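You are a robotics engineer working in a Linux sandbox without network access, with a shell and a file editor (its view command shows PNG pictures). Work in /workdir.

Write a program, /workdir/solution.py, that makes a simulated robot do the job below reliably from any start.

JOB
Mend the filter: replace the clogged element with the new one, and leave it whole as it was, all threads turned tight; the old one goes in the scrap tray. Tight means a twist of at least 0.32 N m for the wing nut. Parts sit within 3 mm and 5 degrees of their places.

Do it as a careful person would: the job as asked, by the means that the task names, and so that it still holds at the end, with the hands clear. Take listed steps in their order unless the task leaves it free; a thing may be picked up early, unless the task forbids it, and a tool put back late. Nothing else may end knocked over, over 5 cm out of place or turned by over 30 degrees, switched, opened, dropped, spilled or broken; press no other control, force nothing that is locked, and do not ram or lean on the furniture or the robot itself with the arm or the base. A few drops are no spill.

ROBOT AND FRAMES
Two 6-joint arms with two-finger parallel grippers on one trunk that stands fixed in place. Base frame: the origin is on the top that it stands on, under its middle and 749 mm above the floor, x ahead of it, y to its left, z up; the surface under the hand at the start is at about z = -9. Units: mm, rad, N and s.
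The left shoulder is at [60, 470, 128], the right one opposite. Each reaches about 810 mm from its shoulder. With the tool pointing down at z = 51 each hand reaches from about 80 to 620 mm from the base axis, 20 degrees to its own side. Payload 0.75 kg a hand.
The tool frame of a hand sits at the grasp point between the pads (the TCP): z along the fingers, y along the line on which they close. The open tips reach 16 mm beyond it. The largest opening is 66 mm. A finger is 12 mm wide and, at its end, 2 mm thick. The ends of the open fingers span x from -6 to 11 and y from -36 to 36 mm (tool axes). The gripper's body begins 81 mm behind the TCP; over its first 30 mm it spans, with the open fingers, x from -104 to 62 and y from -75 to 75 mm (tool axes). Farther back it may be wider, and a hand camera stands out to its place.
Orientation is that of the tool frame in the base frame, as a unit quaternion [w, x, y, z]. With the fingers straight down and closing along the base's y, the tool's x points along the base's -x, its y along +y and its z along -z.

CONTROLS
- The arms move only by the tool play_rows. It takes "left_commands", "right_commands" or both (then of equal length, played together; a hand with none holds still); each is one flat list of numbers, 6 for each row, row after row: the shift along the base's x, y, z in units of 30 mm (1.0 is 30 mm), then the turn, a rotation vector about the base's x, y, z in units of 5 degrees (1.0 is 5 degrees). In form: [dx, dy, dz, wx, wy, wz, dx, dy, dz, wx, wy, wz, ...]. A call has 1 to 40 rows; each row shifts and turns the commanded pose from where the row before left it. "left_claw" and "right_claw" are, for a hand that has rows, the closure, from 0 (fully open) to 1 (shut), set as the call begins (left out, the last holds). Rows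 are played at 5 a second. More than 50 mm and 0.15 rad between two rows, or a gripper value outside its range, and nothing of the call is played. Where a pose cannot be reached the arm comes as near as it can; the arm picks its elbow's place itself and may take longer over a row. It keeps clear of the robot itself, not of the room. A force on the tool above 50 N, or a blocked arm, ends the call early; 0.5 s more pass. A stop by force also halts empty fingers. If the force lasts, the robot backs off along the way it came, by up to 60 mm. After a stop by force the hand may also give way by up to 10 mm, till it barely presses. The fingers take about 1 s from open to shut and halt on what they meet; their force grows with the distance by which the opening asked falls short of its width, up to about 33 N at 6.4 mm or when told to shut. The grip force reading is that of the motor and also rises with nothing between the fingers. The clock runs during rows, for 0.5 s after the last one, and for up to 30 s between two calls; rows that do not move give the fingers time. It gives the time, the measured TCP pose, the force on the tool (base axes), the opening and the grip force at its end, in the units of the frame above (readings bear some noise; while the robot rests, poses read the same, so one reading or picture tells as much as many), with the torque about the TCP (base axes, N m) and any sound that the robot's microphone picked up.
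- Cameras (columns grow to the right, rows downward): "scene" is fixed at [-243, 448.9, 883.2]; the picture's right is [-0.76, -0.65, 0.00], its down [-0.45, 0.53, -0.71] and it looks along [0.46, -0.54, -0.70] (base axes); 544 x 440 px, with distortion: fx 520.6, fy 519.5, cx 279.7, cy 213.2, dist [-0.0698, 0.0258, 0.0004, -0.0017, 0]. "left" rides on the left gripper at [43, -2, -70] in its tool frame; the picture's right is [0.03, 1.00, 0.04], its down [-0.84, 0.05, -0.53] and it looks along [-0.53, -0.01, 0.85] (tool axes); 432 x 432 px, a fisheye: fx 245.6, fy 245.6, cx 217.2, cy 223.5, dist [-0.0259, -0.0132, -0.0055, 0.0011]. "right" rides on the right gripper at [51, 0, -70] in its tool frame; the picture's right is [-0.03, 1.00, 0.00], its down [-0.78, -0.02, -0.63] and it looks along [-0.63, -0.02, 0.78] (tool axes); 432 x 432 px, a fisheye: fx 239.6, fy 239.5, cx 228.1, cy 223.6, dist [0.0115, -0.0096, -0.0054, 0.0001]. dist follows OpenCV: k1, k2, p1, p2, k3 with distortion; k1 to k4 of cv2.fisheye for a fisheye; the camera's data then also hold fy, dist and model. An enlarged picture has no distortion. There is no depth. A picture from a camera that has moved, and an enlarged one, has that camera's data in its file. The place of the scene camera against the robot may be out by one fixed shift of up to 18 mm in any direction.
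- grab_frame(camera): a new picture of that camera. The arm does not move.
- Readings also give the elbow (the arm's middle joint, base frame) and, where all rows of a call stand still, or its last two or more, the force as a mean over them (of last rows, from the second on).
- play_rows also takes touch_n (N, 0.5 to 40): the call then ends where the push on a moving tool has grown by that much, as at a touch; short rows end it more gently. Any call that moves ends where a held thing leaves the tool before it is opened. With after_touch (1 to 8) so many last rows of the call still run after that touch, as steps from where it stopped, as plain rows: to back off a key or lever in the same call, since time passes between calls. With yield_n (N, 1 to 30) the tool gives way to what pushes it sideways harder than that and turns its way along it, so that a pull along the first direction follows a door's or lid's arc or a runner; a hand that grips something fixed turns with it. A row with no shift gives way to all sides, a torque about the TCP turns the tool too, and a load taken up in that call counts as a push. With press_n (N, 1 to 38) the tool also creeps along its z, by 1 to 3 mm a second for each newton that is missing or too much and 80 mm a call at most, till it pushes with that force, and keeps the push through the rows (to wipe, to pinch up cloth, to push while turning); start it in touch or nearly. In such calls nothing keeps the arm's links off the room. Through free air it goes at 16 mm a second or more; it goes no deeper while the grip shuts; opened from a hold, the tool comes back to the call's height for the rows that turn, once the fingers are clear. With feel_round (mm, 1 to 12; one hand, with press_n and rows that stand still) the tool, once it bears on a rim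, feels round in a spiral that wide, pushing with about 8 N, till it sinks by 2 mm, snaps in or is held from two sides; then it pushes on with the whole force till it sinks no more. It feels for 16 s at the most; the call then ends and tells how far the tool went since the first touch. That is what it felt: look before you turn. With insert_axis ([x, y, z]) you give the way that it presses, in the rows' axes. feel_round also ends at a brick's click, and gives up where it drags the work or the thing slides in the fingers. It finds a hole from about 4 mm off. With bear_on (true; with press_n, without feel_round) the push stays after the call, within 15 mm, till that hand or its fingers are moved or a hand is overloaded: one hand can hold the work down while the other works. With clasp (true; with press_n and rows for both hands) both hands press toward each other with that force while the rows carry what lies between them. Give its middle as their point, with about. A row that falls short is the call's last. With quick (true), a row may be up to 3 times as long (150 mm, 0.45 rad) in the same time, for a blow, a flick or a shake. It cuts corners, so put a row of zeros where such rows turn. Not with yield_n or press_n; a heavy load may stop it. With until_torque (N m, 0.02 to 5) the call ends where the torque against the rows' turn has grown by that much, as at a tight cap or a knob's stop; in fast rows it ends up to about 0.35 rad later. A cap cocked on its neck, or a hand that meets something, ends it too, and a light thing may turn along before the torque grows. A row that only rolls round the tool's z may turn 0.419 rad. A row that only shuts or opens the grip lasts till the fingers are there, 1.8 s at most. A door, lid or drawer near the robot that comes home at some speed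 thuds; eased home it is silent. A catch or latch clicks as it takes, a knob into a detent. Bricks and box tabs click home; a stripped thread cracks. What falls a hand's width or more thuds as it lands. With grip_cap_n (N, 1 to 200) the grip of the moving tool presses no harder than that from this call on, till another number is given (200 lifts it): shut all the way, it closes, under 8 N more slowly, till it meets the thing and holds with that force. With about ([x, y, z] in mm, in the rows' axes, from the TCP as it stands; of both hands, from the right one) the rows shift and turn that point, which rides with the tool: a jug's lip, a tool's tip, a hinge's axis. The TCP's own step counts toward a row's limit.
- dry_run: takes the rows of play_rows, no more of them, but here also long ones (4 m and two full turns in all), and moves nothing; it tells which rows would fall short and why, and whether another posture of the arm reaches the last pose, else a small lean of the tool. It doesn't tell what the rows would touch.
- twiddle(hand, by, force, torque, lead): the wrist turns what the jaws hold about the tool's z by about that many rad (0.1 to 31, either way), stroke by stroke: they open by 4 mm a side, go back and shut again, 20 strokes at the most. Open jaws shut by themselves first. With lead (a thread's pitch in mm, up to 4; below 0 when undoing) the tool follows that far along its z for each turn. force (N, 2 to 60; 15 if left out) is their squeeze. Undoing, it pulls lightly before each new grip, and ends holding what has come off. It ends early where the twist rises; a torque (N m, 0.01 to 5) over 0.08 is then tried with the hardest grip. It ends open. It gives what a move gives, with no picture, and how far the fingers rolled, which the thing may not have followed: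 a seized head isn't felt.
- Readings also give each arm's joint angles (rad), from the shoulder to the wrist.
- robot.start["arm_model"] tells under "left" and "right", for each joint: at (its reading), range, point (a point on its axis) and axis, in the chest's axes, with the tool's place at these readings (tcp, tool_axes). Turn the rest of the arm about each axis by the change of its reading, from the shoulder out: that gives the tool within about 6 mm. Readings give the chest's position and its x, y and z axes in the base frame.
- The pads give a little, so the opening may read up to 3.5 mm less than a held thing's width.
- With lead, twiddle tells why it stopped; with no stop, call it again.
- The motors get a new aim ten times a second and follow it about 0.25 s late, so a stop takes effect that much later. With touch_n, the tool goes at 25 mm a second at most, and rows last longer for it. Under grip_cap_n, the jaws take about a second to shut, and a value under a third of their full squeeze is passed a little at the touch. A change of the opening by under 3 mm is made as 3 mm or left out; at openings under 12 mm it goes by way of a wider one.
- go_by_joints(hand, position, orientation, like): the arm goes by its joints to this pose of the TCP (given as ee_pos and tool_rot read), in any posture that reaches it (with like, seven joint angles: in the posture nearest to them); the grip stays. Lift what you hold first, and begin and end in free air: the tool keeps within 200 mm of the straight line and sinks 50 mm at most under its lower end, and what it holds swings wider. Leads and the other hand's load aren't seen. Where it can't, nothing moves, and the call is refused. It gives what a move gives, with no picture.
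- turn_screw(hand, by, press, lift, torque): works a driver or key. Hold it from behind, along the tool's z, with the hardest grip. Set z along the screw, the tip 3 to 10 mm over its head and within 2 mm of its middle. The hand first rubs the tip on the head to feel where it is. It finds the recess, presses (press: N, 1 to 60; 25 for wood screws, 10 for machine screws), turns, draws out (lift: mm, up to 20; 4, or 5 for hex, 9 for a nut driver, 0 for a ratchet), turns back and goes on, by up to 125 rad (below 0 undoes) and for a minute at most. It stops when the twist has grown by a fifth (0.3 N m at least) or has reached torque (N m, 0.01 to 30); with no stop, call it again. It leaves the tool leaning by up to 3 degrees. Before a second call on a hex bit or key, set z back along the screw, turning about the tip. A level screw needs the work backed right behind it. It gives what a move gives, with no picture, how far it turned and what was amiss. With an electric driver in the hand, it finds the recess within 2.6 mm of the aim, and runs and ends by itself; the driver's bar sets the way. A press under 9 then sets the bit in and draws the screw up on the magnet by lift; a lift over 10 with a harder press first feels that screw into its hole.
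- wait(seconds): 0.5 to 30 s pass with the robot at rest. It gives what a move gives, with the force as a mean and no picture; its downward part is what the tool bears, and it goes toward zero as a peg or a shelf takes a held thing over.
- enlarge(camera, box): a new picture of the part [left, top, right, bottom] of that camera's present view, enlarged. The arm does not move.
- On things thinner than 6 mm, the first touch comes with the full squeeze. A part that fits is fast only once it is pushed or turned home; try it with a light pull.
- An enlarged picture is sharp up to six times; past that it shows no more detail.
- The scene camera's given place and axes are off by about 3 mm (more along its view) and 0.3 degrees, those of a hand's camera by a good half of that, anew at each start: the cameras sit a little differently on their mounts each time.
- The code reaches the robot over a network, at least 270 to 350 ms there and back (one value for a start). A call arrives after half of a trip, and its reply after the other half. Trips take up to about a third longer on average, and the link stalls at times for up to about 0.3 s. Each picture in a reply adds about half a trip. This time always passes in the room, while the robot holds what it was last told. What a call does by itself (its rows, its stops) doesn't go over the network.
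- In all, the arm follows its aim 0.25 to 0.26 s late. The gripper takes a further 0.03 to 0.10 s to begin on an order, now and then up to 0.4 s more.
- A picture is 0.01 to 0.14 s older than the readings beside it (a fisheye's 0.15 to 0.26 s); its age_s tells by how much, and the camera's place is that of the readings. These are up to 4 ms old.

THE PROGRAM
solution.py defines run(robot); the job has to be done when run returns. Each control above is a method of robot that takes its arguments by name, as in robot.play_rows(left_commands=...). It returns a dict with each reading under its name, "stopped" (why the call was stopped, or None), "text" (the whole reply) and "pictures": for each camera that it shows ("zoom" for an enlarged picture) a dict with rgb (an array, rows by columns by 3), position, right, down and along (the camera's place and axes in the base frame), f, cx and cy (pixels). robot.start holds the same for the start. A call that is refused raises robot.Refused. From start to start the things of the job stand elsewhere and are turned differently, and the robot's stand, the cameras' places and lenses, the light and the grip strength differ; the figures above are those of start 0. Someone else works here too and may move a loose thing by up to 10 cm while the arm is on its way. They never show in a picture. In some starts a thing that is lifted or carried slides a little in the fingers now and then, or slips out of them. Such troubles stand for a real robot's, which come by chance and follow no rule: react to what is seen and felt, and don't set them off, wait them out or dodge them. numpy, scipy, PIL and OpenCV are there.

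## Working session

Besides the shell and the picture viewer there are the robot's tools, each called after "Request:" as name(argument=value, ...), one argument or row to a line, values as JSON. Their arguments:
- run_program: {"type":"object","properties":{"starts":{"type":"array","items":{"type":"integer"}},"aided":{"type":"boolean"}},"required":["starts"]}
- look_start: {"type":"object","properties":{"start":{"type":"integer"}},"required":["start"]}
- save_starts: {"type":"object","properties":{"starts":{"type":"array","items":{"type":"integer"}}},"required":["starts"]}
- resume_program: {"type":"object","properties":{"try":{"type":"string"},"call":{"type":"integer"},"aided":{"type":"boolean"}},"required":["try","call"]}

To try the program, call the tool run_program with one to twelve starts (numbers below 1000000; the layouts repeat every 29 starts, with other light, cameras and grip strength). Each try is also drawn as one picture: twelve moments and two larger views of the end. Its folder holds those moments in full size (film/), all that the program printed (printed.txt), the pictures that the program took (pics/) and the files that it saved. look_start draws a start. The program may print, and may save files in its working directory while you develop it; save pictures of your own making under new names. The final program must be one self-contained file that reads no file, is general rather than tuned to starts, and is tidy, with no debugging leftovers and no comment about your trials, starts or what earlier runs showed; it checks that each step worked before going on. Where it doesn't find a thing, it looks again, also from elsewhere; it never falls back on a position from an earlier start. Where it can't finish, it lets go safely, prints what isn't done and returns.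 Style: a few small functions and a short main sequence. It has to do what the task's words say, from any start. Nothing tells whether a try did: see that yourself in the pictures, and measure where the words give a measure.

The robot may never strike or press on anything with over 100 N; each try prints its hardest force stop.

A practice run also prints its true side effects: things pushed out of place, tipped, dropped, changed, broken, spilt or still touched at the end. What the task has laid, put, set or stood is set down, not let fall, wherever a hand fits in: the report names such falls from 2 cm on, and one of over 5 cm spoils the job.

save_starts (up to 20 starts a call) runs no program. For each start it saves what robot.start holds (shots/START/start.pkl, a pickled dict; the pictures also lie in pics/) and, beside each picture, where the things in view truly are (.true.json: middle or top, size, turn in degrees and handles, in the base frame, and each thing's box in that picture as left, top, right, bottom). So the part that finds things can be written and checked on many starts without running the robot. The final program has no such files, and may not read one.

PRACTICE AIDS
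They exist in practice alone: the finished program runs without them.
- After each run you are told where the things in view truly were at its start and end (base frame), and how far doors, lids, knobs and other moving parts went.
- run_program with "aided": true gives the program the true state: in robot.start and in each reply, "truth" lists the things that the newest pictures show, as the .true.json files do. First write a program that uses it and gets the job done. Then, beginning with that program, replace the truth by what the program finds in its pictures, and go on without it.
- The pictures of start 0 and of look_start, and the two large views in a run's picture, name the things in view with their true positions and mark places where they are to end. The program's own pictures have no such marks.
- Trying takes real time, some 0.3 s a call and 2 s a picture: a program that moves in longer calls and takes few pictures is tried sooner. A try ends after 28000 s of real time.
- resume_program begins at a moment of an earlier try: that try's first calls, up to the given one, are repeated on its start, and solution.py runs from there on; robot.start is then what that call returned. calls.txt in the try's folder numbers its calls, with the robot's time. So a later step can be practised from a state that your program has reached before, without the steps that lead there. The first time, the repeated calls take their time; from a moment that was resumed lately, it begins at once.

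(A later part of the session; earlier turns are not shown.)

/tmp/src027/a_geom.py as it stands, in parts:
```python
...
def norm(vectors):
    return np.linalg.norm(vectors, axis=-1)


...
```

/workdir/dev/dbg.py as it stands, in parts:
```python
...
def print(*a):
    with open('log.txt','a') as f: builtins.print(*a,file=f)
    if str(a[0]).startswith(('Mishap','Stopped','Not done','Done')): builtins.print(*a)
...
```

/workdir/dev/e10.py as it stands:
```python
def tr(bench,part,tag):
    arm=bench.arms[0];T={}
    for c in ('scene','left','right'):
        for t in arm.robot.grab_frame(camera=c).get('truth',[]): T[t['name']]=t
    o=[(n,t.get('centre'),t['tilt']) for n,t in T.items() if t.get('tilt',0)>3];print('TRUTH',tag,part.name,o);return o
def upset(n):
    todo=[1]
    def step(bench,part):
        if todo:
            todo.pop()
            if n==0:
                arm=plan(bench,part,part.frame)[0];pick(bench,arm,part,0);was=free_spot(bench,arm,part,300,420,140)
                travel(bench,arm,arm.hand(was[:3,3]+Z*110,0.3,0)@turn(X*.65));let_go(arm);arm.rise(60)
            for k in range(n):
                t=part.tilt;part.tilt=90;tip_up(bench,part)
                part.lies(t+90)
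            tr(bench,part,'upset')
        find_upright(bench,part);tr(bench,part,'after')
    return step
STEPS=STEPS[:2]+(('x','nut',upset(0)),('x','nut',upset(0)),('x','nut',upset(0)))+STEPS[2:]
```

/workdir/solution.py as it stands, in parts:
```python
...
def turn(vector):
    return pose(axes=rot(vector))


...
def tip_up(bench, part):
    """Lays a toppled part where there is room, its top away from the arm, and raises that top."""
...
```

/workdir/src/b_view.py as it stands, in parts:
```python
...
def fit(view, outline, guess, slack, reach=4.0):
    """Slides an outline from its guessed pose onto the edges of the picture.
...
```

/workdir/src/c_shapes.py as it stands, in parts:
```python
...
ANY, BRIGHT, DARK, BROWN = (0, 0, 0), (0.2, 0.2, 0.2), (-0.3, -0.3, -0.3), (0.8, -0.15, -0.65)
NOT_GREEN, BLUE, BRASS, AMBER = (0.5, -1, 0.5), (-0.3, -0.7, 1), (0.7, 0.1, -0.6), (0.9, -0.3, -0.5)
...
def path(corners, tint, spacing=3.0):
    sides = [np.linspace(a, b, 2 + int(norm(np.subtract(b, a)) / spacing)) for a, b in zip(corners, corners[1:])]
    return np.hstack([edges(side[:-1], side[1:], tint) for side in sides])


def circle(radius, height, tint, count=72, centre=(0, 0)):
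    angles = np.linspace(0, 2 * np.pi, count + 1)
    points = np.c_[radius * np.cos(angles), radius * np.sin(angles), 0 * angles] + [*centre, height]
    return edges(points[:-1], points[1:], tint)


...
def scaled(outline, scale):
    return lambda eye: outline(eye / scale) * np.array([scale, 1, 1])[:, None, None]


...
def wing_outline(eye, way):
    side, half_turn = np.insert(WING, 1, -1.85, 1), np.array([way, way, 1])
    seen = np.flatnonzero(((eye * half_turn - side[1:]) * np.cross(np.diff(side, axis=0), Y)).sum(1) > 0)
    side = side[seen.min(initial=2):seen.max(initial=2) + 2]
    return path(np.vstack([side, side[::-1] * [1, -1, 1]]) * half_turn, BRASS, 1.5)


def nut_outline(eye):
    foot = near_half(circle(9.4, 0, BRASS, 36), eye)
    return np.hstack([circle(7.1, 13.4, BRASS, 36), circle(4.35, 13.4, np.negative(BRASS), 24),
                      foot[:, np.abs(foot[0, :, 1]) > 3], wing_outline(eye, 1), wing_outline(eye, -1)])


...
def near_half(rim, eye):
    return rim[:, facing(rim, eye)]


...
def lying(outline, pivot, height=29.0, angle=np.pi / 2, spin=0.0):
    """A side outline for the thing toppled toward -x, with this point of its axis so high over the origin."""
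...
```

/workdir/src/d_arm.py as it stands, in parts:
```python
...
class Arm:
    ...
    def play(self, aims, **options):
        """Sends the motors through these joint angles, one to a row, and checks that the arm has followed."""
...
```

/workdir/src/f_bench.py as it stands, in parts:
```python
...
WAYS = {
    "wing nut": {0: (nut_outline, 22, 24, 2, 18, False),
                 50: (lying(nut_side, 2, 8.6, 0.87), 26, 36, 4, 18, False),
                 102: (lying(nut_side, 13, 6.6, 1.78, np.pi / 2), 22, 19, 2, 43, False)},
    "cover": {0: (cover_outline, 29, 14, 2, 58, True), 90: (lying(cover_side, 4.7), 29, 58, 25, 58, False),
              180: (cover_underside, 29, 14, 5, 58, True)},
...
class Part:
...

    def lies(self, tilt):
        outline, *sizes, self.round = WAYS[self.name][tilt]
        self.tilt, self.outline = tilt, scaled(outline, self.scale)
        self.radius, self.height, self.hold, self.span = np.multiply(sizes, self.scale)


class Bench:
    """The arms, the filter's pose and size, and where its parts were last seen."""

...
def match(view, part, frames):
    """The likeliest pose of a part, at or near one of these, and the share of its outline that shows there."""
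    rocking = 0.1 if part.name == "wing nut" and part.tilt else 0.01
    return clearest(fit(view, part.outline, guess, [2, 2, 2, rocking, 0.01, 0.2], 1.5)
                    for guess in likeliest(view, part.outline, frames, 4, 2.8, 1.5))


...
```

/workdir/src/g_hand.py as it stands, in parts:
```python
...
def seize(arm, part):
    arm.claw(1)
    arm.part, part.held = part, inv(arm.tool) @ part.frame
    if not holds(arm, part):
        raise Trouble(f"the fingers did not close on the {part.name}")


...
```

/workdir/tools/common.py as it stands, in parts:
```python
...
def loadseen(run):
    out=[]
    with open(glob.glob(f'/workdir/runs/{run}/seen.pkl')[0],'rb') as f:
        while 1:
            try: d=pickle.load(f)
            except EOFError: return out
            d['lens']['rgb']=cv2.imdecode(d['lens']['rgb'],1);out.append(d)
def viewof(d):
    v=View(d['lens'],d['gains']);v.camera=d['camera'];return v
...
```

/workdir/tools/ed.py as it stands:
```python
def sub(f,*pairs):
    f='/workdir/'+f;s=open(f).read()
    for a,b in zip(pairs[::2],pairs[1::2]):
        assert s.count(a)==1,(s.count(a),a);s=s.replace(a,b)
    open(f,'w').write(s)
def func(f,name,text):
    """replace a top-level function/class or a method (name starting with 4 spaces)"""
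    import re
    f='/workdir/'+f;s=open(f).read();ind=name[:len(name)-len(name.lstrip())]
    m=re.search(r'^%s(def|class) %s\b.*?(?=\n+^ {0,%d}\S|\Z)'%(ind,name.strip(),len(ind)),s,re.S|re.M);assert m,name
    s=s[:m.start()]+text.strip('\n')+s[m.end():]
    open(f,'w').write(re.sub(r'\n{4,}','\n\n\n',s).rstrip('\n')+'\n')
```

```bash
cd /workdir/tools && cat > /tmp/nb.py <<'E'
import sys;sys.path.insert(0,'/workdir/tools')
from common import *
import common,collections
G=collections.defaultdict(list);B0=common.BRASS
def variant(k):
    def o(eye):
        foot = near_half(circle(9.4, 0, BROWN if k else B0, 36), eye)
        w=np.hstack([wing_outline(eye, 1), wing_outline(eye, -1)])
        if k>1: w[2]=BROWN if k==2 else np.add(BROWN,B0)/2
        return np.hstack([circle(7.1, 13.4, B0, 36), circle(4.35, 13.4, np.negative(B0), 24),foot[:, np.abs(foot[0, :, 1]) > 3],w])
    return o
for f in sorted(glob.glob('/workdir/runs/0[12][91]*/seen.pkl')):
    for i,d in enumerate(loadseen(f.split('/')[-2])):
        st=norm((d['frame']-d['seat'])[:2,3])<25
        if d['name']=='wing nut' and d['share']>.4 and (d['tilt'] or not st or i%8==0):
            v=viewof(d);G[d['tilt'],st].append([fit(v,scaled(variant(k),d['scale']),d['frame'],[2,2,2,.01,.01,.2],1.5)[1] for k in range(4)])
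for k,v in G.items(): print(k,len(v),*np.percentile(v,[0,10,50],axis=0).T)
E
python3 /tmp/nb.py
```

```text
(0, np.True_) 78 [0.71 0.79 0.86] [0.71 0.8  0.87] [0.77 0.82 0.9 ] [0.76 0.8  0.89]
(1, np.True_) 70 [0.6  0.68 0.78] [0.61 0.68 0.79] [0.66 0.74 0.85] [0.67 0.72 0.82]
(1, np.False_) 35 [0.45 0.58 0.67] [0.47 0.6  0.68] [0.52 0.74 0.8 ] [0.5  0.69 0.76]
(0, np.False_) 94 [0.4  0.5  0.87] [0.4  0.5  0.88] [0.3  0.5  0.92] [0.34 0.5  0.91]
```

Request:
run_program(
  starts=[25,26,27,3],
  aided=true,
)

```text
start 25: the program ran to its end; ended at 1957 s after 1013 calls; force stops 0; side effects: none; picture: runs/030_start25/film.png
truly, at the start (base frame, mm): new element middle [168.0, -352.0, 26.0], turned -116.0 degrees; sight ring middle [225.0, -166.0, 110.0], turned -97.0 degrees; filter cover middle [225.0, -166.0, 131.0], turned -97.0 degrees; wing nut middle [225.0, -166.0, 152.0], turned -97.0 degrees; clogged element middle [225.0, -166.0, 64.0], turned -97.0 degrees; scrap tray top [145.0, 119.0, -2.0], turned -94.0 degrees; leaflet middle [449.0, -177.0, 138.0], turned -107.0 degrees
truly, at the end (base frame, mm): new element middle [225.0, -165.0, 64.0], turned -102.0 degrees; sight ring middle [225.0, -166.0, 110.0], turned -97.0 degrees; filter cover middle [225.0, -165.0, 131.0], turned -92.0 degrees; wing nut middle [225.0, -166.0, 152.0], turned 148.0 degrees; clogged element middle [144.0, 129.0, 29.0], turned -65.0 degrees; scrap tray top [145.0, 119.0, -2.0], turned -94.0 degrees; leaflet middle [449.0, -175.0, 138.0], turned -107.0 degrees; scrap tray middle [145.0, 119.0, 11.0], turned -94.0 degrees
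Mishap: the wing nut is not where it was expected
Mishap: stopped in row 20 (right hand): the held thing left the tool; the commanded pose is now the measured one
Done

start 26: the program ran to its end; ended at 2875 s after 1155 calls; force stops 0; side effects: us filter nut on the floor; picture: runs/030_start26/film.png
truly, at the start (base frame, mm): new element middle [223.0, -323.0, 24.0], turned -64.0 degrees; sight ring middle [175.0, -5.0, 101.0], turned -83.0 degrees; filter cover middle [175.0, -5.0, 120.0], turned -83.0 degrees; wing nut middle [175.0, -5.0, 140.0], turned -83.0 degrees; clogged element middle [175.0, -5.0, 60.0], turned -83.0 degrees; scrap tray top [189.0, 279.0, 0.0], turned -47.0 degrees; leaflet middle [416.0, -91.0, 137.0], turned -69.0 degrees; scrap tray middle [189.0, 279.0, 14.0], turned -47.0 degrees
truly, at the end (base frame, mm): new element middle [223.0, -323.0, 24.0], turned -64.0 degrees; sight ring middle [175.0, -5.0, 101.0], turned -83.0 degrees; filter cover middle [175.0, -5.0, 120.0], turned -83.0 degrees; clogged element middle [175.0, -5.0, 60.0], turned -83.0 degrees; scrap tray top [189.0, 279.0, 0.0], turned -47.0 degrees; scrap tray middle [189.0, 279.0, 14.0], turned -47.0 degrees; leaflet middle [416.0, -91.0, 137.0], turned -69.0 degrees; diesel filter box middle [462.0, 543.0, 31.0], turned -60.0 degrees
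Mishap: stopped in row 9 (right hand): the held thing left the tool; the commanded pose is now the measured one
Mishap: stopped in row 12 (right hand): the held thing left the tool; the commanded pose is now the measured one
Mishap: stopped in row 21 (right hand): the held thing left the tool; the commanded pose is now the measured one
Mishap: the wing nut was not found
Mishap: the wing nut was not found
Mishap: the wing nut was not found
Mishap: the wing nut was not found
Mishap: the wing nut was not found
Stopped: the wing nut could not be handled
Not done: x; take off the cover; take off the sight ring; put the old element in the tray; fit the new element; refit the sight ring; refit the cover; screw the wing nut on tight

start 27: the program ran to its end; ended at 759 s after 366 calls; force stops 0; side effects: none; picture: runs/030_start27/film.png
truly, at the start (base frame, mm): new element middle [270.0, -130.0, 29.0], turned 159.0 degrees; sight ring middle [278.0, 27.0, 108.0], turned -87.0 degrees; filter cover middle [278.0, 27.0, 129.0], turned -87.0 degrees; wing nut middle [278.0, 27.0, 150.0], turned -2.0 degrees; clogged element middle [278.0, 27.0, 66.0], turned -87.0 degrees; scrap tray top [317.0, 260.0, 3.0], turned -71.0 degrees; scrap tray middle [317.0, 260.0, 16.0], turned -71.0 degrees; leaflet middle [558.0, 182.0, 124.0], turned -96.0 degrees
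truly, at the end (base frame, mm): new element middle [270.0, -130.0, 29.0], turned 159.0 degrees; sight ring middle [278.0, 27.0, 108.0], turned -87.0 degrees; filter cover middle [278.0, 27.0, 129.0], turned -87.0 degrees; wing nut middle [4.0, 109.0, 7.0], turned 124.0 degrees; clogged element middle [278.0, 27.0, 66.0], turned -87.0 degrees; scrap tray top [317.0, 260.0, 3.0], turned -71.0 degrees; scrap tray middle [317.0, 260.0, 16.0], turned -71.0 degrees; leaflet middle [558.0, 182.0, 124.0], turned -96.0 degrees
Mishap: the left hand does not get at the wing nut
Mishap: the left hand does not get at the wing nut
Mishap: the left hand does not get at the wing nut
Mishap: the left hand does not get at the wing nut
Mishap: the left hand does not get at the wing nut
Mishap: the left hand does not get at the wing nut
Mishap: the left hand does not get at the wing nut
Stopped: the wing nut could not be handled
Not done: x; x; x; take off the cover; take off the sight ring; put the old element in the tray; fit the new element; refit the sight ring; refit the cover; screw the wing nut on tight

start 3: the program ran to its end; ended at 3004 s after 1212 calls; force stops 0; side effects: none; picture: runs/030_start3/film.png
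truly, at the start (base frame, mm): new element middle [210.0, -313.0, 23.0], turned 144.0 degrees; sight ring middle [210.0, -156.0, 103.0], turned -92.0 degrees; filter cover middle [210.0, -156.0, 123.0], turned -92.0 degrees; wing nut middle [210.0, -156.0, 144.0], turned -154.0 degrees; clogged element middle [210.0, -156.0, 60.0], turned -92.0 degrees; scrap tray top [80.0, 187.0, -2.0], turned -110.0 degrees; leaflet middle [463.0, -226.0, 126.0], turned -91.0 degrees; diesel filter box middle [556.0, 482.0, 30.0], turned -108.0 degrees; diesel filter box middle [575.0, 381.0, 30.0], turned -149.0 degrees
truly, at the end (base frame, mm): new element middle [210.0, -313.0, 23.0], turned 144.0 degrees; sight ring middle [210.0, -156.0, 103.0], turned -92.0 degrees; filter cover middle [210.0, -156.0, 123.0], turned -92.0 degrees; wing nut middle [336.0, -716.0, 1.0], turned 10.0 degrees; clogged element middle [210.0, -156.0, 60.0], turned -92.0 degrees; scrap tray top [80.0, 187.0, -2.0], turned -110.0 degrees; leaflet middle [463.0, -226.0, 126.0], turned -91.0 degrees; scrap tray middle [80.0, 187.0, 11.0], turned -110.0 degrees; diesel filter box middle [575.0, 381.0, 30.0], turned -149.0 degrees; diesel filter box middle [556.0, 482.0, 30.0], turned -108.0 degrees
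Mishap: the wing nut was not found
Mishap: the wing nut was not found
Mishap: the wing nut was not found
Mishap: the wing nut was not found
Mishap: the wing nut was not found
Mishap: the wing nut was not found
Mishap: the wing nut was not found
Stopped: the wing nut could not be handled
Not done: x; take off the cover; take off the sight ring; put the old element in the tray; fit the new element; refit the sight ring; refit the cover; screw the wing nut on tight
```

```bash
cd /workdir && for s in 25 26; do echo == $s; awk '/TRUTH upset/{f=1} f' runs/030_start$s/log.txt | grep -v "ways\|TEXT" | awk '!(/see/ && /hand.* 3[23][0-9]\.[0-9 ]\]/)' | head -62 | cut -c1-140; done; grep TRUTH runs/030_start27/log.txt runs/030_start3/log.txt
```

```text
== 25
TRUTH upset wing nut [('wing nut', [366.0, -536.0, 2.0], 103)]
    see19 wing nut~102 0.97 d [13.4 -8.9 -2.9] seat [ 147.7 -371.3 -146.5] tilt [-4.7  4.6] hand [  -9.3 -218.6  341.3]
    see20 wing nut~102 0.98 d [ 1.2 -0.9 -1.6] seat [ 148.9 -372.3 -148.1] tilt [-5.   4.9] hand [ -27.8 -297.7  341.9]
plan wing nut right lean 0.00 cost 0.00 [ 373.4 -533.9   -9.6] [ 373.4 -533.9   -9.6]
room 120.0
    see21 wing nut~102 0.90 d [-1.8  0.5  4.1] seat [ 145.9 -370.8 -142.4] tilt [-5.2  6.3] hand [ 5.   2.7 86. ]
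    see22 wing nut~102 0.76 d [ 0.2 -0.4 -0.1] seat [ 146.1 -371.2 -142.5] tilt [-5.4  6.3] hand [ 3.7  0.7 46.7]
    lower 18.9/4/0 14.2/3/0 9.9/4/1 7.3/3/1 4.0/3/1 1.6/3/1 -0.4/2/1
  shut t472 [-1.2  0.2 -1.6] q7 -1.00 lag 0.001 Fz 6.1 T 0.04 w 45.8
    see23 wing nut~102 0.82 d [-0.4 -0.   0. ] seat [  77.2 -393.   -74.3] tilt [-2.7  7.2] hand [ 3.  -0.9 16.6]
    lower 23.6/3/0 17.3/3/0 11.6/2/0 7.8/3/0 5.1/4/0 3.8/7/0 3.7/10/1
    see24 wing nut~102 0.86 d [ 3.8 -6.  -4.5] seat [  79.7 -394.5 -142.6] tilt [-3.1  7.6] hand [  2.1 -14.6  52.7]
    see25 wing nut~102 0.85 d [ 0.1  1.2 -1.3] seat [  79.9 -393.3 -143.9] tilt [-3.8  6.4] hand [-42.5   0.9  76.6]
    see26 wing nut~102 0.77 d [-0.6 -0.2  0.1] seat [  79.2 -393.5 -143.8] tilt [-2.8  7.5] hand [-14.3  -0.2  41.6]
    lower 19.2/3/0 13.2/3/0 8.6/4/0 5.4/3/0 3.3/3/0 0.6/2/0
  shut t544 [-0.1  0.6  0.3] q7 -0.42 lag 0.006 Fz 3.1 T -0.07 w 45.8
    lower 37.5/2/0 32.4/3/0 26.1/3/0 20.6/3/0 18.7/10/0 17.1/15/2 16.9/21/4
    see28 wing nut 0.89 d [ 4.9 -7.2 -3.8] seat [  84.2 -394.6 -147.5] tilt [-0.1 -0.3] hand [  54.3 -203.4  340.9]
    see29 wing nut 0.93 d [ 0.1 -2.  -2.9] seat [  84.3 -396.6 -150.3] tilt [-0.3  0. ] hand [  53.9 -285.7  342.8]
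TRUTH after wing nut []
plan wing nut right lean 0.00 cost 0.00 [ 309.9 -557.2  -10.6] [ 309.9 -557.2  -10.6]
    see30 wing nut 0.00 d [0. 0. 0.] seat [  84.2 -394.6 -147.5] tilt [0. 0.] hand [ 3.6 -1.3 88.9]
Mishap: the wing nut is not where it was expected
    see31 wing nut 0.09 d [ 3.9  1.8 10.2] seat [ 3.9  1.8 10.2] tilt [0.1 0.1] hand [-3.8 -2.4 65.2]
    see34 wing nut 0.90 d [ 2.  -5.2 -4.3] seat [ 141.2 -317.6 -147.9] tilt [-0.  -0.5] hand [ -30.7 -170.1  340.2]
    see35 wing nut 0.91 d [ 1.6 -1.4 -1.9] seat [ 142.8 -319.  -149.8] tilt [-0.2 -0.1] hand [ -64.1 -245.1  345.9]
    see38 wing nut 0.88 d [ 2.3 -5.  -3.8] seat [ 141.5 -317.5 -147.5] tilt [-0.1 -0.4] hand [ -33.8 -169.9  341.5]
    see39 wing nut 0.91 d [ 0.4 -2.1 -1.9] seat [ 142.  -319.6 -149.4] tilt [-0. -0.] hand [ -66.7 -243.8  343.2]
TRUTH after wing nut []
plan wing nut right lean 0.00 cost 0.00 [ 367.3 -480.   -10.6] [ 367.3 -480.   -10.6]
    see40 wing nut 0.87 d [-2.1 -1.5  2.8] seat [ 139.5 -319.  -144.7] tilt [-0.1 -0.3] hand [ 2.1 -3.2 86.6]
    see41 wing nut 0.78 d [-0.  -0.2  0.7] seat [ 139.4 -319.2 -143.9] tilt [ 0.1 -0.3] hand [ 2.1 -1.5 49.4]
    lower 23.5/4/0 17.7/3/0 11.7/4/0 8.0/4/0 6.2/4/0 4.0/4/0 0.9/3/1
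  shut t723 [0.3 0.8 1.6] q7 1.16 lag -0.001 Fz 0.5 T -0.04 w 19.2
room 120.0
TRUTH upset wing nut [('wing nut', [362.0, -577.0, 2.0], 103)]
plan wing nut right lean 0.00 cost 0.00 [ 366.5 -574.8   -7.4] [ 366.5 -574.8   -7.4]
room 120.0
    see45 wing nut~102 0.87 d [-0.6 -0.8  1.3] seat [ 140.2 -413.  -142.9] tilt [8.3 0.2] hand [ 2.8 -1.6 89. ]
    see46 wing nut~102 0.77 d [ 0.1 -0.1  0.6] seat [ 140.2 -413.1 -142.4] tilt [8.2 0.3] hand [ 4.6 -1.6 45.5]
    lower 18.3/3/0 12.1/4/0 8.5/4/0 5.8/1/0 3.6/4/0 0.5/3/0
  shut t806 [0.6 0.7 0.4] q7 1.04 lag 0.006 Fz 0.6 T -0.04 w 45.8
Mishap: stopped in row 20 (right hand): the held thing left the tool; the commanded pose is now the measured one
    see47 wing nut 0.10 d [ 3.8  1.5 10.7] seat [ 3.8  1.5 10.7] tilt [0.2 0.2] hand [-2.8 -2.3 66.1]
    see50 wing nut 0.91 d [-0.1 -1.  -2.5] seat [  28.2 -255.7 -149.5] tilt [0.2 0.1] hand [   3.1 -134.5  344.5]
    see52 wing nut 0.94 d [ 4.1 -1.8 -3.5] seat [  28.4 -254.3 -147.1] tilt [-0.1 -0.1] hand [ 31.9 -58.2 341.2]
    see53 wing nut 0.94 d [-0.1 -0.9 -2.3] seat [  28.3 -255.1 -149.5] tilt [ 0.1 -0. ] hand [   3.3 -130.7  342.1]
TRUTH after wing nut []
room 120.0
plan cover right lean 0.00 cost 0.00 [ 225.7 -162.6  123.2] [ 320.  -505.    -6.8]
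    see54 cover 0.77 d [ 0.2 -0.   0.1] seat [ 0.2 -0.   0.1] tilt [-0.3 -0.4] hand [ 3.8  0.1 89.6]
    see55 cover 0.85 d [ 0.2 -0.1  0.2] seat [ 0.4 -0.1  0.3] tilt [-0.2 -0.4] hand [ 4.3 -0.  40. ]
    lower 13.1/4/0 9.0/4/0 6.7/4/0 3.9/4/1 2.1/4/1 -0.5/4/1
  shut t902 [ 0.2 -0.9 -1.2] q7 -0.06 lag 0.002 Fz 5.4 T 0.02 w 61.2
    see56 cover 0.99 d [-0.7 -0.6  0.1] seat [  95.  -344.1  -59.1] tilt [-0.1  0.2] hand [ 3.3 -0.  16.9]
    lower 19.6/3/0 14.1/3/0 9.9/4/0 6.4/2/1 3.9/3/0 2.0/6/0 1.8/13/1
    see57 cover 0.98 d [-0.1 -0.8 -0.1] seat [  95.3 -342.4 -128.3] tilt [-0.2  0. ] hand [ 2.7 -1.2 45.1]
room 120.0
plan sight ring right lean 0.00 cost 0.00 [ 225.7 -162.6   95. ] [ 425.  -545.    -6.8]
    see58 sight ring 0.82 d [ 0.4 -0.6 -1. ] seat [ 0.4 -0.6 -1. ] tilt [-0.1 -0.2] hand [ 5.4 -1.2 94.4]
    see59 sight ring 0.78 d [-0.2  0.   0.3] seat [ 0.1 -0.5 -0.8] tilt [ 0.1 -0.1] hand [ 4.5  0.2 53. ]
    lower 23.1/4/0 16.1/2/0 11.1/3/0 8.9/1/0 5.4/4/1 3.0/1/1 -0.7/2/1
== 26
TRUTH upset wing nut []
TRUTH after wing nut []
plan wing nut right lean 0.00 cost 0.00 [ 118.6 -183.5   -3.4] [ 118.6 -183.5   -3.4]
    see25 wing nut 0.82 d [ 3.  -2.3 -0.5] seat [ -57.8 -180.  -133.8] tilt [0.1 0.4] hand [ 5.1 -1.7 89.8]
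    see26 wing nut 0.82 d [0.8 0.1 0.4] seat [ -56.9 -180.  -133.4] tilt [0.2 0.5] hand [ 3.1 -0.5 48.3]
    lower 21.2/4/0 15.3/3/0 10.8/3/0 7.4/3/0 4.3/2/0 1.2/3/0 -0.3/1/0
  shut t569 [ 0.6  0.2 -0.3] q7 -0.46 lag -0.003 Fz 1.1 T 0.05 w 17.3
room 120.0
TRUTH upset wing nut [('wing nut', [355.0, -382.0, 3.0], 103)]
plan wing nut right lean 0.00 cost 0.00 [ 357.3 -380.6   -2.2] [ 357.3 -380.6   -2.2]
room 120.0
    see30 wing nut~102 0.85 d [ 2.9 -1.   3.3] seat [ 180.8 -375.8 -128.9] tilt [ 8.4 -3. ] hand [ 3.5 -1.5 85.4]
    see31 wing nut~102 0.72 d [ 0.7 -0.5 -0.6] seat [ 181.5 -376.3 -129.5] tilt [ 8.1 -2.6] hand [ 4.4 -0.3 44.6]
    lower 17.1/3/0 13.1/3/0 8.6/4/1 6.0/3/1 3.3/3/1 0.8/3/1
  shut t654 [ 0.7 -0.  -0.1] q7 -0.94 lag -0.004 Fz 0.6 T 0.07 w 41.4
Mishap: stopped in row 9 (right hand): the held thing left the tool; the commanded pose is now the measured one
    see32 wing nut 0.08 d [0.5 0.3 0.1] seat [0.5 0.3 0.1] tilt [-0. -0.] hand [ 0.2 -0.6 75.5]
TRUTH after wing nut []
plan wing nut right lean 0.00 cost 0.00 [ 262.2 -570.4   -3.6] [ 262.2 -570.4   -3.6]
    see80 wing nut 0.82 d [ 5.9 -0.9  1.7] seat [  88.7 -565.5 -131.8] tilt [-0.3  0.1] hand [-2.  -2.8 87.3]
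    see81 wing nut 0.77 d [-0.5 -0.7  0.4] seat [  88.2 -566.2 -131.4] tilt [-0.  0.] hand [ 3.7  0.4 47.6]
    lower 20.6/4/0 14.0/4/0 8.9/3/0 5.6/4/0 2.6/3/0 0.1/4/0
  shut t956 [-0.9  1.5 -1.3] q7 -0.83 lag -0.003 Fz 1.7 T 0.04 w 17.2
room 120.0
TRUTH upset wing nut [('wing nut', [388.0, -517.0, 3.0], 103)]
plan wing nut right lean 0.00 cost 0.00 [ 391.1 -516.4   -1.4] [ 391.1 -516.4   -1.4]
room 120.0
    see86 wing nut~102 0.85 d [ 3.6 -1.3  2.3] seat [ 215.3 -512.  -129.1] tilt [-6.5 -3.1] hand [ 0.3  2.  86.8]
    see87 wing nut~102 0.86 d [ 0.  -0.3  0.2] seat [ 215.3 -512.3 -129. ] tilt [-7.7 -3.8] hand [ 4.  -0.5 43.3]
    lower 17.9/3/0 12.3/3/0 8.4/2/1 5.4/3/1 3.3/2/1 1.2/3/1 -0.3/3/1
  shut t1051 [0.5 0.6 0.2] q7 1.04 lag -0.001 Fz 0.5 T 0.02 w 41.5
    see88 wing nut~102 0.69 d [-0.4  1.1  0. ] seat [ 128.5 -526.2  -60.5] tilt [ 3.5 -4. ] hand [ 2.8  0.5 18.1]
    lower 18.9/4/0 12.4/4/0 7.2/3/0 4.1/3/0 0.9/3/0 -0.4/8/0 -0.7/17/0
    see89 wing nut~102 0.80 d [-3.2  4.3 -0.5] seat [ 129.8 -526.  -129.8] tilt [ 4.8 -7.2] hand [ 5.1  8.4 49.1]
    see90 wing nut~102 0.87 d [-0.1  1.4 -1. ] seat [ 129.6 -524.6 -130.8] tilt [ 4.3 -8.7] hand [-44.7   2.6  75. ]
    see91 wing nut~102 0.80 d [ 0.  -0.6 -0. ] seat [ 129.7 -525.2 -130.8] tilt [ 5.5 -7. ] hand [-14.4   0.1  39.3]
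    lower 17.8/4/0 12.5/3/1 8.8/3/1 6.4/3/1 2.6/2/1 0.4/3/1
  shut t1128 [-0.1 -0.3 -0.4] q7 -0.37 lag -0.003 Fz -0.5 T 0.04 w 41.4
Mishap: stopped in row 12 (right hand): the held thing left the tool; the commanded pose is now the measured one
    see92 wing nut 0.08 d [-1.1  4.4  5.5] seat [-1.1  4.4  5.5] tilt [-0.   0.2] hand [-3.3  3.6 69.5]
plan wing nut right lean 0.00 cost 0.00 [ 409.2 -647.1   -4.4] [ 409.2 -647.1   -4.4]
room 120.0
    see96 wing nut~102 0.77 d [1.7 0.5 4.4] seat [ 231.5 -640.9 -130. ] tilt [-2.3  1.2] hand [ 3.3 -0.1 85.6]
    see97 wing nut~102 0.69 d [-0.8 -0.   0.6] seat [ 230.7 -641.  -129.4] tilt [ 4.9 -1.8] hand [ 3.  -1.6 43.1]
    lower 17.5/4/0 12.5/4/0 8.7/3/1 5.6/3/1 2.9/3/1 0.7/3/1
  shut t1220 [-0.6 -0.2 -0.5] q7 1.41 lag 0.001 Fz 0.0 T 0.09 w 41.5
    see98 wing nut~102 0.79 d [-0.7  1.3  0.6] seat [ 128.8 -526.3  -60.9] tilt [ 4.7 -7.3] hand [ 3.8 -1.  16.9]
    lower 29.8/4/0 22.9/4/0 16.1/4/0 9.9/3/0 5.7/4/0 2.1/3/0 1.6/18/0
    see99 wing nut~102 0.71 d [-2.6  4.5 -3.8] seat [ 128.5 -527.1 -130.4] tilt [ 4.7 -7.1] hand [  6.3 -10.9  49.9]
    see100 wing nut~102 0.64 d [ 1.2  1.6 -0.9] seat [ 129.7 -525.5 -131.3] tilt [ 1.2 -3. ] hand [-45.1   2.   74.3]
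    see101 wing nut~102 0.78 d [-0.3 -0.3  0.6] seat [ 129.4 -525.8 -130.8] tilt [ 4.9 -7. ] hand [-13.4  -0.   38.6]
    lower 17.9/4/0 12.2/2/0 8.7/3/0 5.6/3/1 3.2/4/1 0.5/3/1
  shut t1300 [-0.3  0.2  0.5] q7 -0.36 lag 0.002 Fz 1.7 T 0.02 w 41.5
Mishap: stopped in row 21 (right hand): the held thing left the tool; the commanded pose is now the measured one
    see102 wing nut 0.11 d [0.4 0.2 0.1] seat [0.4 0.2 0.1] tilt [-0.1 -0.1] hand [-0.5  0.8 75.4]
Mishap: the wing nut was not found
    see163 wing nut 0.10 d [ 2.7  1.9 12.5] seat [ 2.7  1.9 12.5] tilt [0.  0.1] hand [-3.2 -0.5 63.1]
Mishap: the wing nut was not found
    see224 wing nut 0.09 d [3.  2.4 6.9] seat [3.  2.4 6.9] tilt [-0.1  0.2] hand [-3.2 -2.2 68.1]
Mishap: the wing nut was not found
    see285 wing nut 0.09 d [0.5 0.2 0.4] seat [0.5 0.2 0.4] tilt [-0.1 -0. ] hand [-1.4  0.3 75.1]
Mishap: the wing nut was not found
runs/030_start27/log.txt:TRUTH upset wing nut [('wing nut', [4.0, 109.0, 7.0], 103)]
runs/030_start3/log.txt:TRUTH upset wing nut [('wing nut', [422.0, -518.0, 1.0], 103)]
runs/030_start3/log.txt:TRUTH after wing nut []
runs/030_start3/log.txt:TRUTH upset wing nut [('wing nut', [336.0, -674.0, 1.0], 103)]
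runs/030_start3/log.txt:TRUTH after wing nut []
runs/030_start3/log.txt:TRUTH upset wing nut [('wing nut', [336.0, -716.0, 1.0], 103)]
```

```bash
cd /workdir && cat > /tmp/p.py <<'E'
import sys,re;sys.path.insert(0,'/workdir/tools')
from ed import *
sub('src/c_shapes.py','* half_turn, BRASS, 1.5)','* half_turn, BROWN, 1.5)','circle(9.4, 0, BRASS, 36)','circle(9.4, 0, BROWN, 36)')
func('src/d_arm.py','    claw','''
    def claw(self, closure, squeeze=200):
        self.play([self.aim] * 3, grip_cap_n=squeeze, **{self.side + "_claw": closure})
''')
func('src/f_bench.py','    lies','''
    def lies(self, tilt):
        """Takes the part to rest at this tilt; a toppled nut also rocks toward either side."""
        outline, *sizes, self.round = WAYS[self.name][tilt]
        self.tilt, self.outline = tilt, scaled(outline, self.scale)
        self.radius, self.height, self.hold, self.span = np.multiply(sizes, self.scale)
        self.rocks = self.name == "wing nut" and tilt > 0
''')
sub('src/f_bench.py','''    rocking = 0.1 if part.name == "wing nut" and part.tilt else 0.01
''','','[2, 2, 2, rocking, 0.01, 0.2]','[2, 2, 2, 0.1 if part.rocks else 0.01, 0.01, 0.2]')
sub('src/g_hand.py','arm.claw(1)','arm.claw(1, 8 if part.rocks else 200)')
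sub('dev/e10.py',"part.lies(t+90)","part is bench.nut or part.lies(t+90)","(('x','nut',upset(0)),('x','nut',upset(0)),('x','nut',upset(0)))","tuple(('x','nut',upset(1)) for _ in range(4))",
"t=part.tilt;part.tilt=90;tip_up(bench,part)","t=part.tilt;part.tilt=90\n                if part is bench.nut and len(CNT)%4: part.frame=part.frame@turn(Z*np.pi/2);o=part.outline;part.outline=lying(o,0,0,0,np.pi/2);part.hold=13*part.scale;part.span=43*part.scale;part.rocks=True\n                CNT.append(1);tip_up(bench,part)","def upset(n):","CNT=[]\ndef upset(n):")
E
python3 /tmp/p.py; sh mk.sh; cat dev/e10.py >> solution.py
```

```text
(no output)
```

Request:
run_program(
  starts=[26,27,3],
  aided=true,
)

```text
start 26: the program ran to its end; ended at 3466 s after 1402 calls; force stops 0; side effects: us filter nut on the floor; picture: runs/031_start26/film.png
truly, at the start (base frame, mm): new element middle [223.0, -323.0, 24.0], turned -64.0 degrees; sight ring middle [175.0, -5.0, 101.0], turned -83.0 degrees; filter cover middle [175.0, -5.0, 120.0], turned -83.0 degrees; wing nut middle [175.0, -5.0, 140.0], turned -83.0 degrees; clogged element middle [175.0, -5.0, 60.0], turned -83.0 degrees; scrap tray top [189.0, 279.0, 0.0], turned -47.0 degrees; leaflet middle [416.0, -91.0, 137.0], turned -69.0 degrees; scrap tray middle [189.0, 279.0, 14.0], turned -47.0 degrees
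truly, at the end (base frame, mm): new element middle [223.0, -323.0, 24.0], turned -64.0 degrees; sight ring middle [175.0, -5.0, 101.0], turned -83.0 degrees; filter cover middle [175.0, -5.0, 120.0], turned -83.0 degrees; clogged element middle [175.0, -5.0, 60.0], turned -83.0 degrees; scrap tray top [189.0, 279.0, 0.0], turned -47.0 degrees; scrap tray middle [189.0, 279.0, 14.0], turned -47.0 degrees; leaflet middle [416.0, -91.0, 137.0], turned -69.0 degrees; diesel filter box middle [462.0, 543.0, 31.0], turned -60.0 degrees
Mishap: stopped in row 4 (right hand): the held thing left the tool; the commanded pose is now the measured one
Mishap: stopped in row 4 (right hand): the held thing left the tool; the commanded pose is now the measured one
Mishap: stopped in row 19 (right hand): the held thing left the tool; the commanded pose is now the measured one
Mishap: the wing nut was not found
Mishap: the wing nut was not found
Mishap: the wing nut was not found
Mishap: the wing nut was not found
Mishap: the wing nut was not found
Mishap: the wing nut was not found
Stopped: the wing nut could not be handled
Not done: x; x; take off the cover; take off the sight ring; put the old element in the tray; fit the new element; refit the sight ring; refit the cover; screw the wing nut on tight

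start 27: the program ran to its end; ended at 2680 s after 1357 calls; force stops 0; side effects: none; picture: runs/031_start27/film.png
truly, at the start (base frame, mm): new element middle [270.0, -130.0, 29.0], turned 159.0 degrees; sight ring middle [278.0, 27.0, 108.0], turned -87.0 degrees; filter cover middle [278.0, 27.0, 129.0], turned -87.0 degrees; wing nut middle [278.0, 27.0, 150.0], turned -2.0 degrees; clogged element middle [278.0, 27.0, 66.0], turned -87.0 degrees; scrap tray top [317.0, 260.0, 3.0], turned -71.0 degrees; scrap tray middle [317.0, 260.0, 16.0], turned -71.0 degrees; leaflet middle [558.0, 182.0, 124.0], turned -96.0 degrees
truly, at the end (base frame, mm): new element middle [278.0, 27.0, 66.0], turned 168.0 degrees; sight ring middle [276.0, 27.0, 108.0], turned -87.0 degrees; filter cover middle [277.0, 26.0, 129.0], turned -86.0 degrees; wing nut middle [278.0, 27.0, 148.0], turned 61.0 degrees; clogged element middle [314.0, 260.0, 33.0], turned -62.0 degrees; scrap tray middle [317.0, 260.0, 16.0], turned -71.0 degrees; leaflet middle [558.0, 182.0, 124.0], turned -96.0 degrees
Mishap: the wing nut is not where it was expected
Done

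start 3: the program ran to its end; ended at 3183 s after 1535 calls; force stops 0; side effects: none; picture: runs/031_start3/film.png
truly, at the start (base frame, mm): new element middle [210.0, -313.0, 23.0], turned 144.0 degrees; sight ring middle [210.0, -156.0, 103.0], turned -92.0 degrees; filter cover middle [210.0, -156.0, 123.0], turned -92.0 degrees; wing nut middle [210.0, -156.0, 144.0], turned -154.0 degrees; clogged element middle [210.0, -156.0, 60.0], turned -92.0 degrees; scrap tray top [80.0, 187.0, -2.0], turned -110.0 degrees; leaflet middle [463.0, -226.0, 126.0], turned -91.0 degrees; diesel filter box middle [556.0, 482.0, 30.0], turned -108.0 degrees; diesel filter box middle [575.0, 381.0, 30.0], turned -149.0 degrees
truly, at the end (base frame, mm): new element middle [211.0, -155.0, 60.0], turned 166.0 degrees; sight ring middle [211.0, -155.0, 103.0], turned -94.0 degrees; filter cover middle [211.0, -155.0, 123.0], turned -92.0 degrees; wing nut middle [210.0, -156.0, 143.0], turned -5.0 degrees; clogged element middle [73.0, 181.0, 27.0], turned -80.0 degrees; scrap tray top [80.0, 187.0, -2.0], turned -110.0 degrees; leaflet middle [463.0, -226.0, 126.0], turned -91.0 degrees; scrap tray middle [80.0, 187.0, 11.0], turned -110.0 degrees; diesel filter box middle [575.0, 381.0, 30.0], turned -149.0 degrees; diesel filter box middle [556.0, 482.0, 30.0], turned -108.0 degrees
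Mishap: the wing nut is not where it was expected
Mishap: the wing nut was not found
Mishap: the wing nut did not come down on the table
Mishap: the wing nut is not where it was expected
Done
```

```bash
cd /workdir && for s in 26 27 3; do echo == $s; awk '/plan cover/{exit} 1' runs/031_start$s/log.txt | grep "TRUTH\|Mishap\|shut" | awk '!/shut/ || $NF>30' | cut -c1-110; done; grep -c left runs/028_start26/printed.txt
```

```text
== 26
TRUTH upset wing nut [('wing nut', [300.0, -511.0, 3.0], 103)]
  shut t702 [-0.4  1.5 -0.5] q7 -1.28 lag -0.000 Fz -0.3 T -0.01 w 42.2
  shut t774 [ 0.2 -0.4 -0.4] q7 -0.38 lag 0.000 Fz 2.6 T -0.03 w 42.1
Mishap: stopped in row 4 (right hand): the held thing left the tool; the commanded pose is now the measured on
TRUTH after wing nut []
  shut t914 [-0.3 -0.1 -1.1] q7 0.22 lag 0.005 Fz 1.2 T 0.04 w 42.2
  shut t990 [0.2 0.1 0. ] q7 -0.38 lag 0.001 Fz 1.0 T 0.08 w 42.2
TRUTH upset wing nut [('wing nut', [303.0, -535.0, 3.0], 103)]
  shut t1110 [-0.1  0.3 -0.9] q7 -0.84 lag -0.005 Fz 0.2 T -0.12 w 42.2
  shut t1176 [0.1 0.7 0.4] q7 -0.38 lag 0.003 Fz -0.3 T 0.0 w 42.2
Mishap: stopped in row 4 (right hand): the held thing left the tool; the commanded pose is now the measured on
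TRUTH after wing nut []
  shut t1318 [-1.2  0.3 -1.1] q7 0.24 lag 0.006 Fz 2.3 T -0.12 w 42.2
  shut t1396 [ 0.8 -0.5 -0.2] q7 -0.38 lag 0.004 Fz 2.7 T 0.02 w 42.2
TRUTH upset wing nut [('wing nut', [304.0, -537.0, 3.0], 103)]
  shut t1500 [-0.5  0.3 -1.1] q7 -0.84 lag 0.012 Fz 1.4 T -0.04 w 42.1
  shut t1562 [-0.2 -0.5  0.3] q7 -0.37 lag -0.000 Fz 0.2 T -0.01 w 42.1
Mishap: stopped in row 19 (right hand): the held thing left the tool; the commanded pose is now the measured o
Mishap: the wing nut was not found
Mishap: the wing nut was not found
Mishap: the wing nut was not found
Mishap: the wing nut was not found
Mishap: the wing nut was not found
Mishap: the wing nut was not found
== 27
Mishap: the wing nut is not where it was expected
TRUTH after wing nut []
  shut t522 [ 0.3  0.1 -1.4] q7 -1.50 lag 0.002 Fz 5.0 T -0.06 w 44.0
  shut t601 [ 1.   0.5 -0.3] q7 0.35 lag -0.001 Fz 3.0 T -0.05 w 44.0
TRUTH upset wing nut [('wing nut', [313.0, 467.0, 7.0], 103)]
  shut t702 [-0.9  0.5 -0.3] q7 0.78 lag 0.001 Fz 0.0 T -0.07 w 44.0
  shut t773 [ 1.4 -0.9 -0.3] q7 0.33 lag -0.004 Fz 3.3 T 0.15 w 43.7
TRUTH after wing nut []
  shut t875 [1.2 0.1 0. ] q7 0.92 lag -0.003 Fz 2.8 T -0.02 w 44.0
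  shut t959 [-0.3 -0.5 -0. ] q7 0.36 lag -0.009 Fz 2.0 T 0.02 w 44.0
TRUTH upset wing nut [('wing nut', [313.0, 468.0, 7.0], 103)]
  shut t1061 [-1.1  0.5 -1.5] q7 0.76 lag -0.001 Fz 1.9 T 0.05 w 44.0
  shut t1125 [ 0.4 -0.8  0.2] q7 0.35 lag 0.001 Fz -0.1 T 0.04 w 43.5
TRUTH after wing nut []
  shut t1228 [-1.5  0.  -1.6] q7 0.50 lag 0.001 Fz 2.4 T -0.11 w 44.0
  shut t1310 [ 0.3 -0.3  0.2] q7 0.35 lag -0.006 Fz -0.1 T 0.11 w 44.0
TRUTH upset wing nut [('wing nut', [311.0, 468.0, 7.0], 103)]
  shut t1416 [-0.2  0.3 -0.2] q7 0.76 lag 0.003 Fz 1.7 T -0.07 w 43.7
  shut t1480 [ 0.6  0.5 -0.1] q7 0.35 lag 0.003 Fz -0.9 T 0.05 w 43.7
TRUTH after wing nut []
== 3
TRUTH upset wing nut [('wing nut', [295.0, -598.0, 9.0], 50)]
Mishap: the wing nut is not where it was expected
Mishap: the wing nut was not found
TRUTH after wing nut []
  shut t1224 [ 0.1 -0.8 -0.3] q7 0.48 lag -0.000 Fz -0.1 T -0.03 w 44.1
Mishap: the wing nut did not come down on the table
TRUTH after wing nut []
  shut t1515 [-0.4 -1.4 -0.9] q7 -0.01 lag -0.002 Fz 1.9 T -0.05 w 44.1
Mishap: the wing nut is not where it was expected
TRUTH after wing nut []
  shut t1736 [-0.6  0.4 -1.2] q7 -1.15 lag 0.004 Fz 2.9 T -0.08 w 44.1
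  shut t1810 [-0.3 -0.  -0.6] q7 -0.38 lag 0.001 Fz 0.6 T 0.03 w 44.1
TRUTH upset wing nut [('wing nut', [290.0, -599.0, 1.0], 103)]
  shut t1922 [ 0.4 -0.4 -0.5] q7 -0.80 lag -0.005 Fz 0.5 T -0.01 w 44.1
  shut t1985 [-0.6  0.1 -0.8] q7 -0.36 lag 0.001 Fz 3.2 T -0.13 w 44.1
TRUTH after wing nut []
0
```

```bash
cd /workdir && awk '/TRUTH upset/{f=1} /TRUTH after/{exit} f' runs/031_start3/log.txt | grep -v "ways\|TEXT" | awk '!(/see/ && $4<0.5 && /hand.* 3[234][0-9]\.[0-9 ]\]/)' | cut -c1-140; echo; awk '/TRUTH upset/{f=1} /Mishap/{exit} f' runs/031_start26/log.txt | grep -v "ways\|TEXT" | tail -9 | cut -c1-140
```

```text
TRUTH upset wing nut [('wing nut', [295.0, -598.0, 9.0], 50)]
    see21 wing nut~50 1.00 d [ 3.3 -1.5 -2. ] seat [  78.1 -448.3 -137.3] tilt [0.3 0.8] hand [ 101.1 -229.1  335.7]
    see22 wing nut~50 0.99 d [ 2.3 -0.5 -1.1] seat [  80.4 -448.7 -138.4] tilt [-0.2  1.4] hand [ 113.8 -307.7  339.5]
plan wing nut right lean 0.00 cost 0.00 [ 283.3 -601.5   -6.1] [ 283.3 -601.5   -6.1]
room 120.0
    see23 wing nut~50 0.91 d [-1.1  1.4  0.8] seat [  77.  -446.9 -136.4] tilt [0.5 0.4] hand [ 1.3  1.7 89.6]
    see24 wing nut~50 0.88 d [ 0.1  0.3 -0.9] seat [  77.1 -446.6 -137.3] tilt [0.7 0.6] hand [ 1.   0.4 62.2]
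    lower 19.7/3/0 13.6/2/0 9.9/5/0 6.2/2/1 4.2/4/0 1.6/4/1 0.1/4/1
  shut t573 [-0.7  0.2 -1.5] q7 -0.84 lag 0.002 Fz 1.5 T -0.1 w 18.6
    see25 wing nut~50 0.83 d [ 1.1  0.3 -2.9] seat [  78.9 -443.8  -67.2] tilt [-0.   0.5] hand [-0.3 -0.5 21.5]
    lower 1.0/1/1 -0.9/2/0 -3.0/2/0 -4.8/4/0 -6.9/7/1 -8.4/8/1 -8.6/15/1
    see26 wing nut~50 0.15 d [ 3.  -8.4  3.5] seat [  75.6 -433.4 -138.7] tilt [-1.  -4.9] hand [  0.3 -12.1  66.8]
Mishap: the wing nut is not where it was expected
    see27 wing nut 0.09 d [ 0.4  0.2 -0.1] seat [ 0.4  0.2 -0.1] tilt [-0. -0.] hand [-1.2 -0.7 75.5]
    see42 wing nut~102 0.59 d [15.2  9.8 -0.7] seat [  70.  -452.  -135.9] tilt [13.3  7.3] hand [-131.6 -217.6  334.6]
    see47 wing nut~102 0.50 d [-4.6 -8.9  1.9] seat [   0.2 -140.7 -133.3] tilt [-0.3  0.2] hand [-69.8 -23.7 330.5]
    see54 wing nut 0.86 d [-0.2 -6.2 -4.4] seat [  69.6 -448.  -139.6] tilt [0.  0.2] hand [-248.5   -5.5  338.4]
    see55 wing nut~102 0.88 d [-1.8 -3.3  4.2] seat [  67.8 -451.3 -135.4] tilt [22.   9.9] hand [-330.9   -9.3  334.7]
    see65 wing nut~50 0.51 d [ 1.5 -3.9 -0.5] seat [ -68.8  329.3 -135.7] tilt [ 2.8 -1. ] hand [-174.  -115.3  334.1]
    see68 wing nut~50 0.53 d [ 6.5  1.3 -0.8] seat [ -68.7  329.5 -136. ] tilt [ 2.6 -1. ] hand [-173.9 -115.2  334.4]
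Mishap: the wing nut was not found
    see89 wing nut 0.10 d [ 0.1  0.4 -0.4] seat [ 0.1  0.4 -0.4] tilt [0. 0.] hand [-0.5  0.1 75.4]
    see92 wing nut 0.90 d [ 1.  -7.6 -3.8] seat [  70.8 -449.4 -139.1] tilt [-0.3  0.7] hand [ 107.1 -225.6  338.7]
    see93 wing nut~102 0.99 d [ 2.  -4.3 -0.6] seat [  72.8 -453.8 -139.7] tilt [8.  3.4] hand [ 127.3 -309.3  338.6]
    see99 wing nut~102 0.52 d [ 13.7 -11.9  -1.6] seat [   8.5 -138.7 -136.9] tilt [-2.3  4. ] hand [-60.9  37.6 334.5]
    see105 wing nut 0.89 d [ 4.9 -7.4 -4.2] seat [  69.7 -449.3 -139.4] tilt [-0.1  0.4] hand [-131.  -214.1  338.4]
    see106 wing nut~102 0.80 d [ 1.2 -4.   2.8] seat [  70.9 -453.3 -136.6] tilt [13.6  8.5] hand [-184.9 -279.4  335.5]
    see112 wing nut 0.90 d [-3.8 -2.8 -2.2] seat [  71.  -444.6 -137.4] tilt [-0.4  0.3] hand [157.8 191.8 334.8]
    see113 wing nut 0.86 d [ 0.1 -2.1 -2.9] seat [  71.1 -446.7 -140.3] tilt [-0.3  0. ] hand [197.  264.2 338.3]
    see116 wing nut~102 0.51 d [-2.  16.8  1.1] seat [  12.8 -160.  -134.1] tilt [1.3 1.6] hand [  6.4  51.3 331.7]
    see127 wing nut 0.88 d [ 5.8 -7.1 -3.6] seat [  70.6 -448.9 -138.9] tilt [-0.1  0.5] hand [-132.9 -212.7  336.6]
    see128 wing nut~102 0.72 d [ 0.2 -5.   2.9] seat [  70.8 -453.9 -136. ] tilt [14.2  7.8] hand [-186.8 -276.8  336. ]
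    see135 wing nut 0.90 d [-3.9 -4.  -3.9] seat [  70.9 -445.8 -139.1] tilt [-0.3  0.5] hand [160.  189.5 336.6]
    see136 wing nut 0.87 d [ 0.9 -2.4 -2.7] seat [  71.8 -448.2 -141.8] tilt [-0.3  0.2] hand [197.8 261.9 342.3]

    lower 16.3/2/0 11.3/3/0 8.0/3/0 5.3/4/0 2.1/3/0 0.9/3/0
  shut t702 [-0.4  1.5 -0.5] q7 -1.28 lag -0.000 Fz -0.3 T -0.01 w 42.2
    see30 wing nut~102 0.70 d [ 0.3  0.6 -0.1] seat [ 130.1 -525.4  -59.4] tilt [-2.9  5. ] hand [ 4.  -0.6 17.6]
    lower 16.4/3/1 11.1/3/1 7.7/3/1 5.3/3/1 2.7/2/1 0.4/6/1 0.2/12/1
    see31 wing nut~102 0.83 d [ 3.8 -5.9 -1.4] seat [ 131.2 -527.4 -129.7] tilt [-4.6  7. ] hand [  4.8 -10.8  50.9]
    see32 wing nut~102 0.91 d [-0.5  1.4 -1.6] seat [ 130.6 -526.  -131.3] tilt [-4.5  6. ] hand [-43.7   1.6  77.2]
    see33 wing nut~102 0.86 d [-0.3 -0.5  0.3] seat [ 130.3 -526.5 -131. ] tilt [-3.4  6.9] hand [-14.   -0.2  39.6]
    lower 17.5/3/0 11.2/2/0 7.4/3/0 5.0/4/0 2.8/3/0 -0.1/2/0
  shut t774 [ 0.2 -0.4 -0.4] q7 -0.38 lag 0.000 Fz 2.6 T -0.03 w 42.1
```

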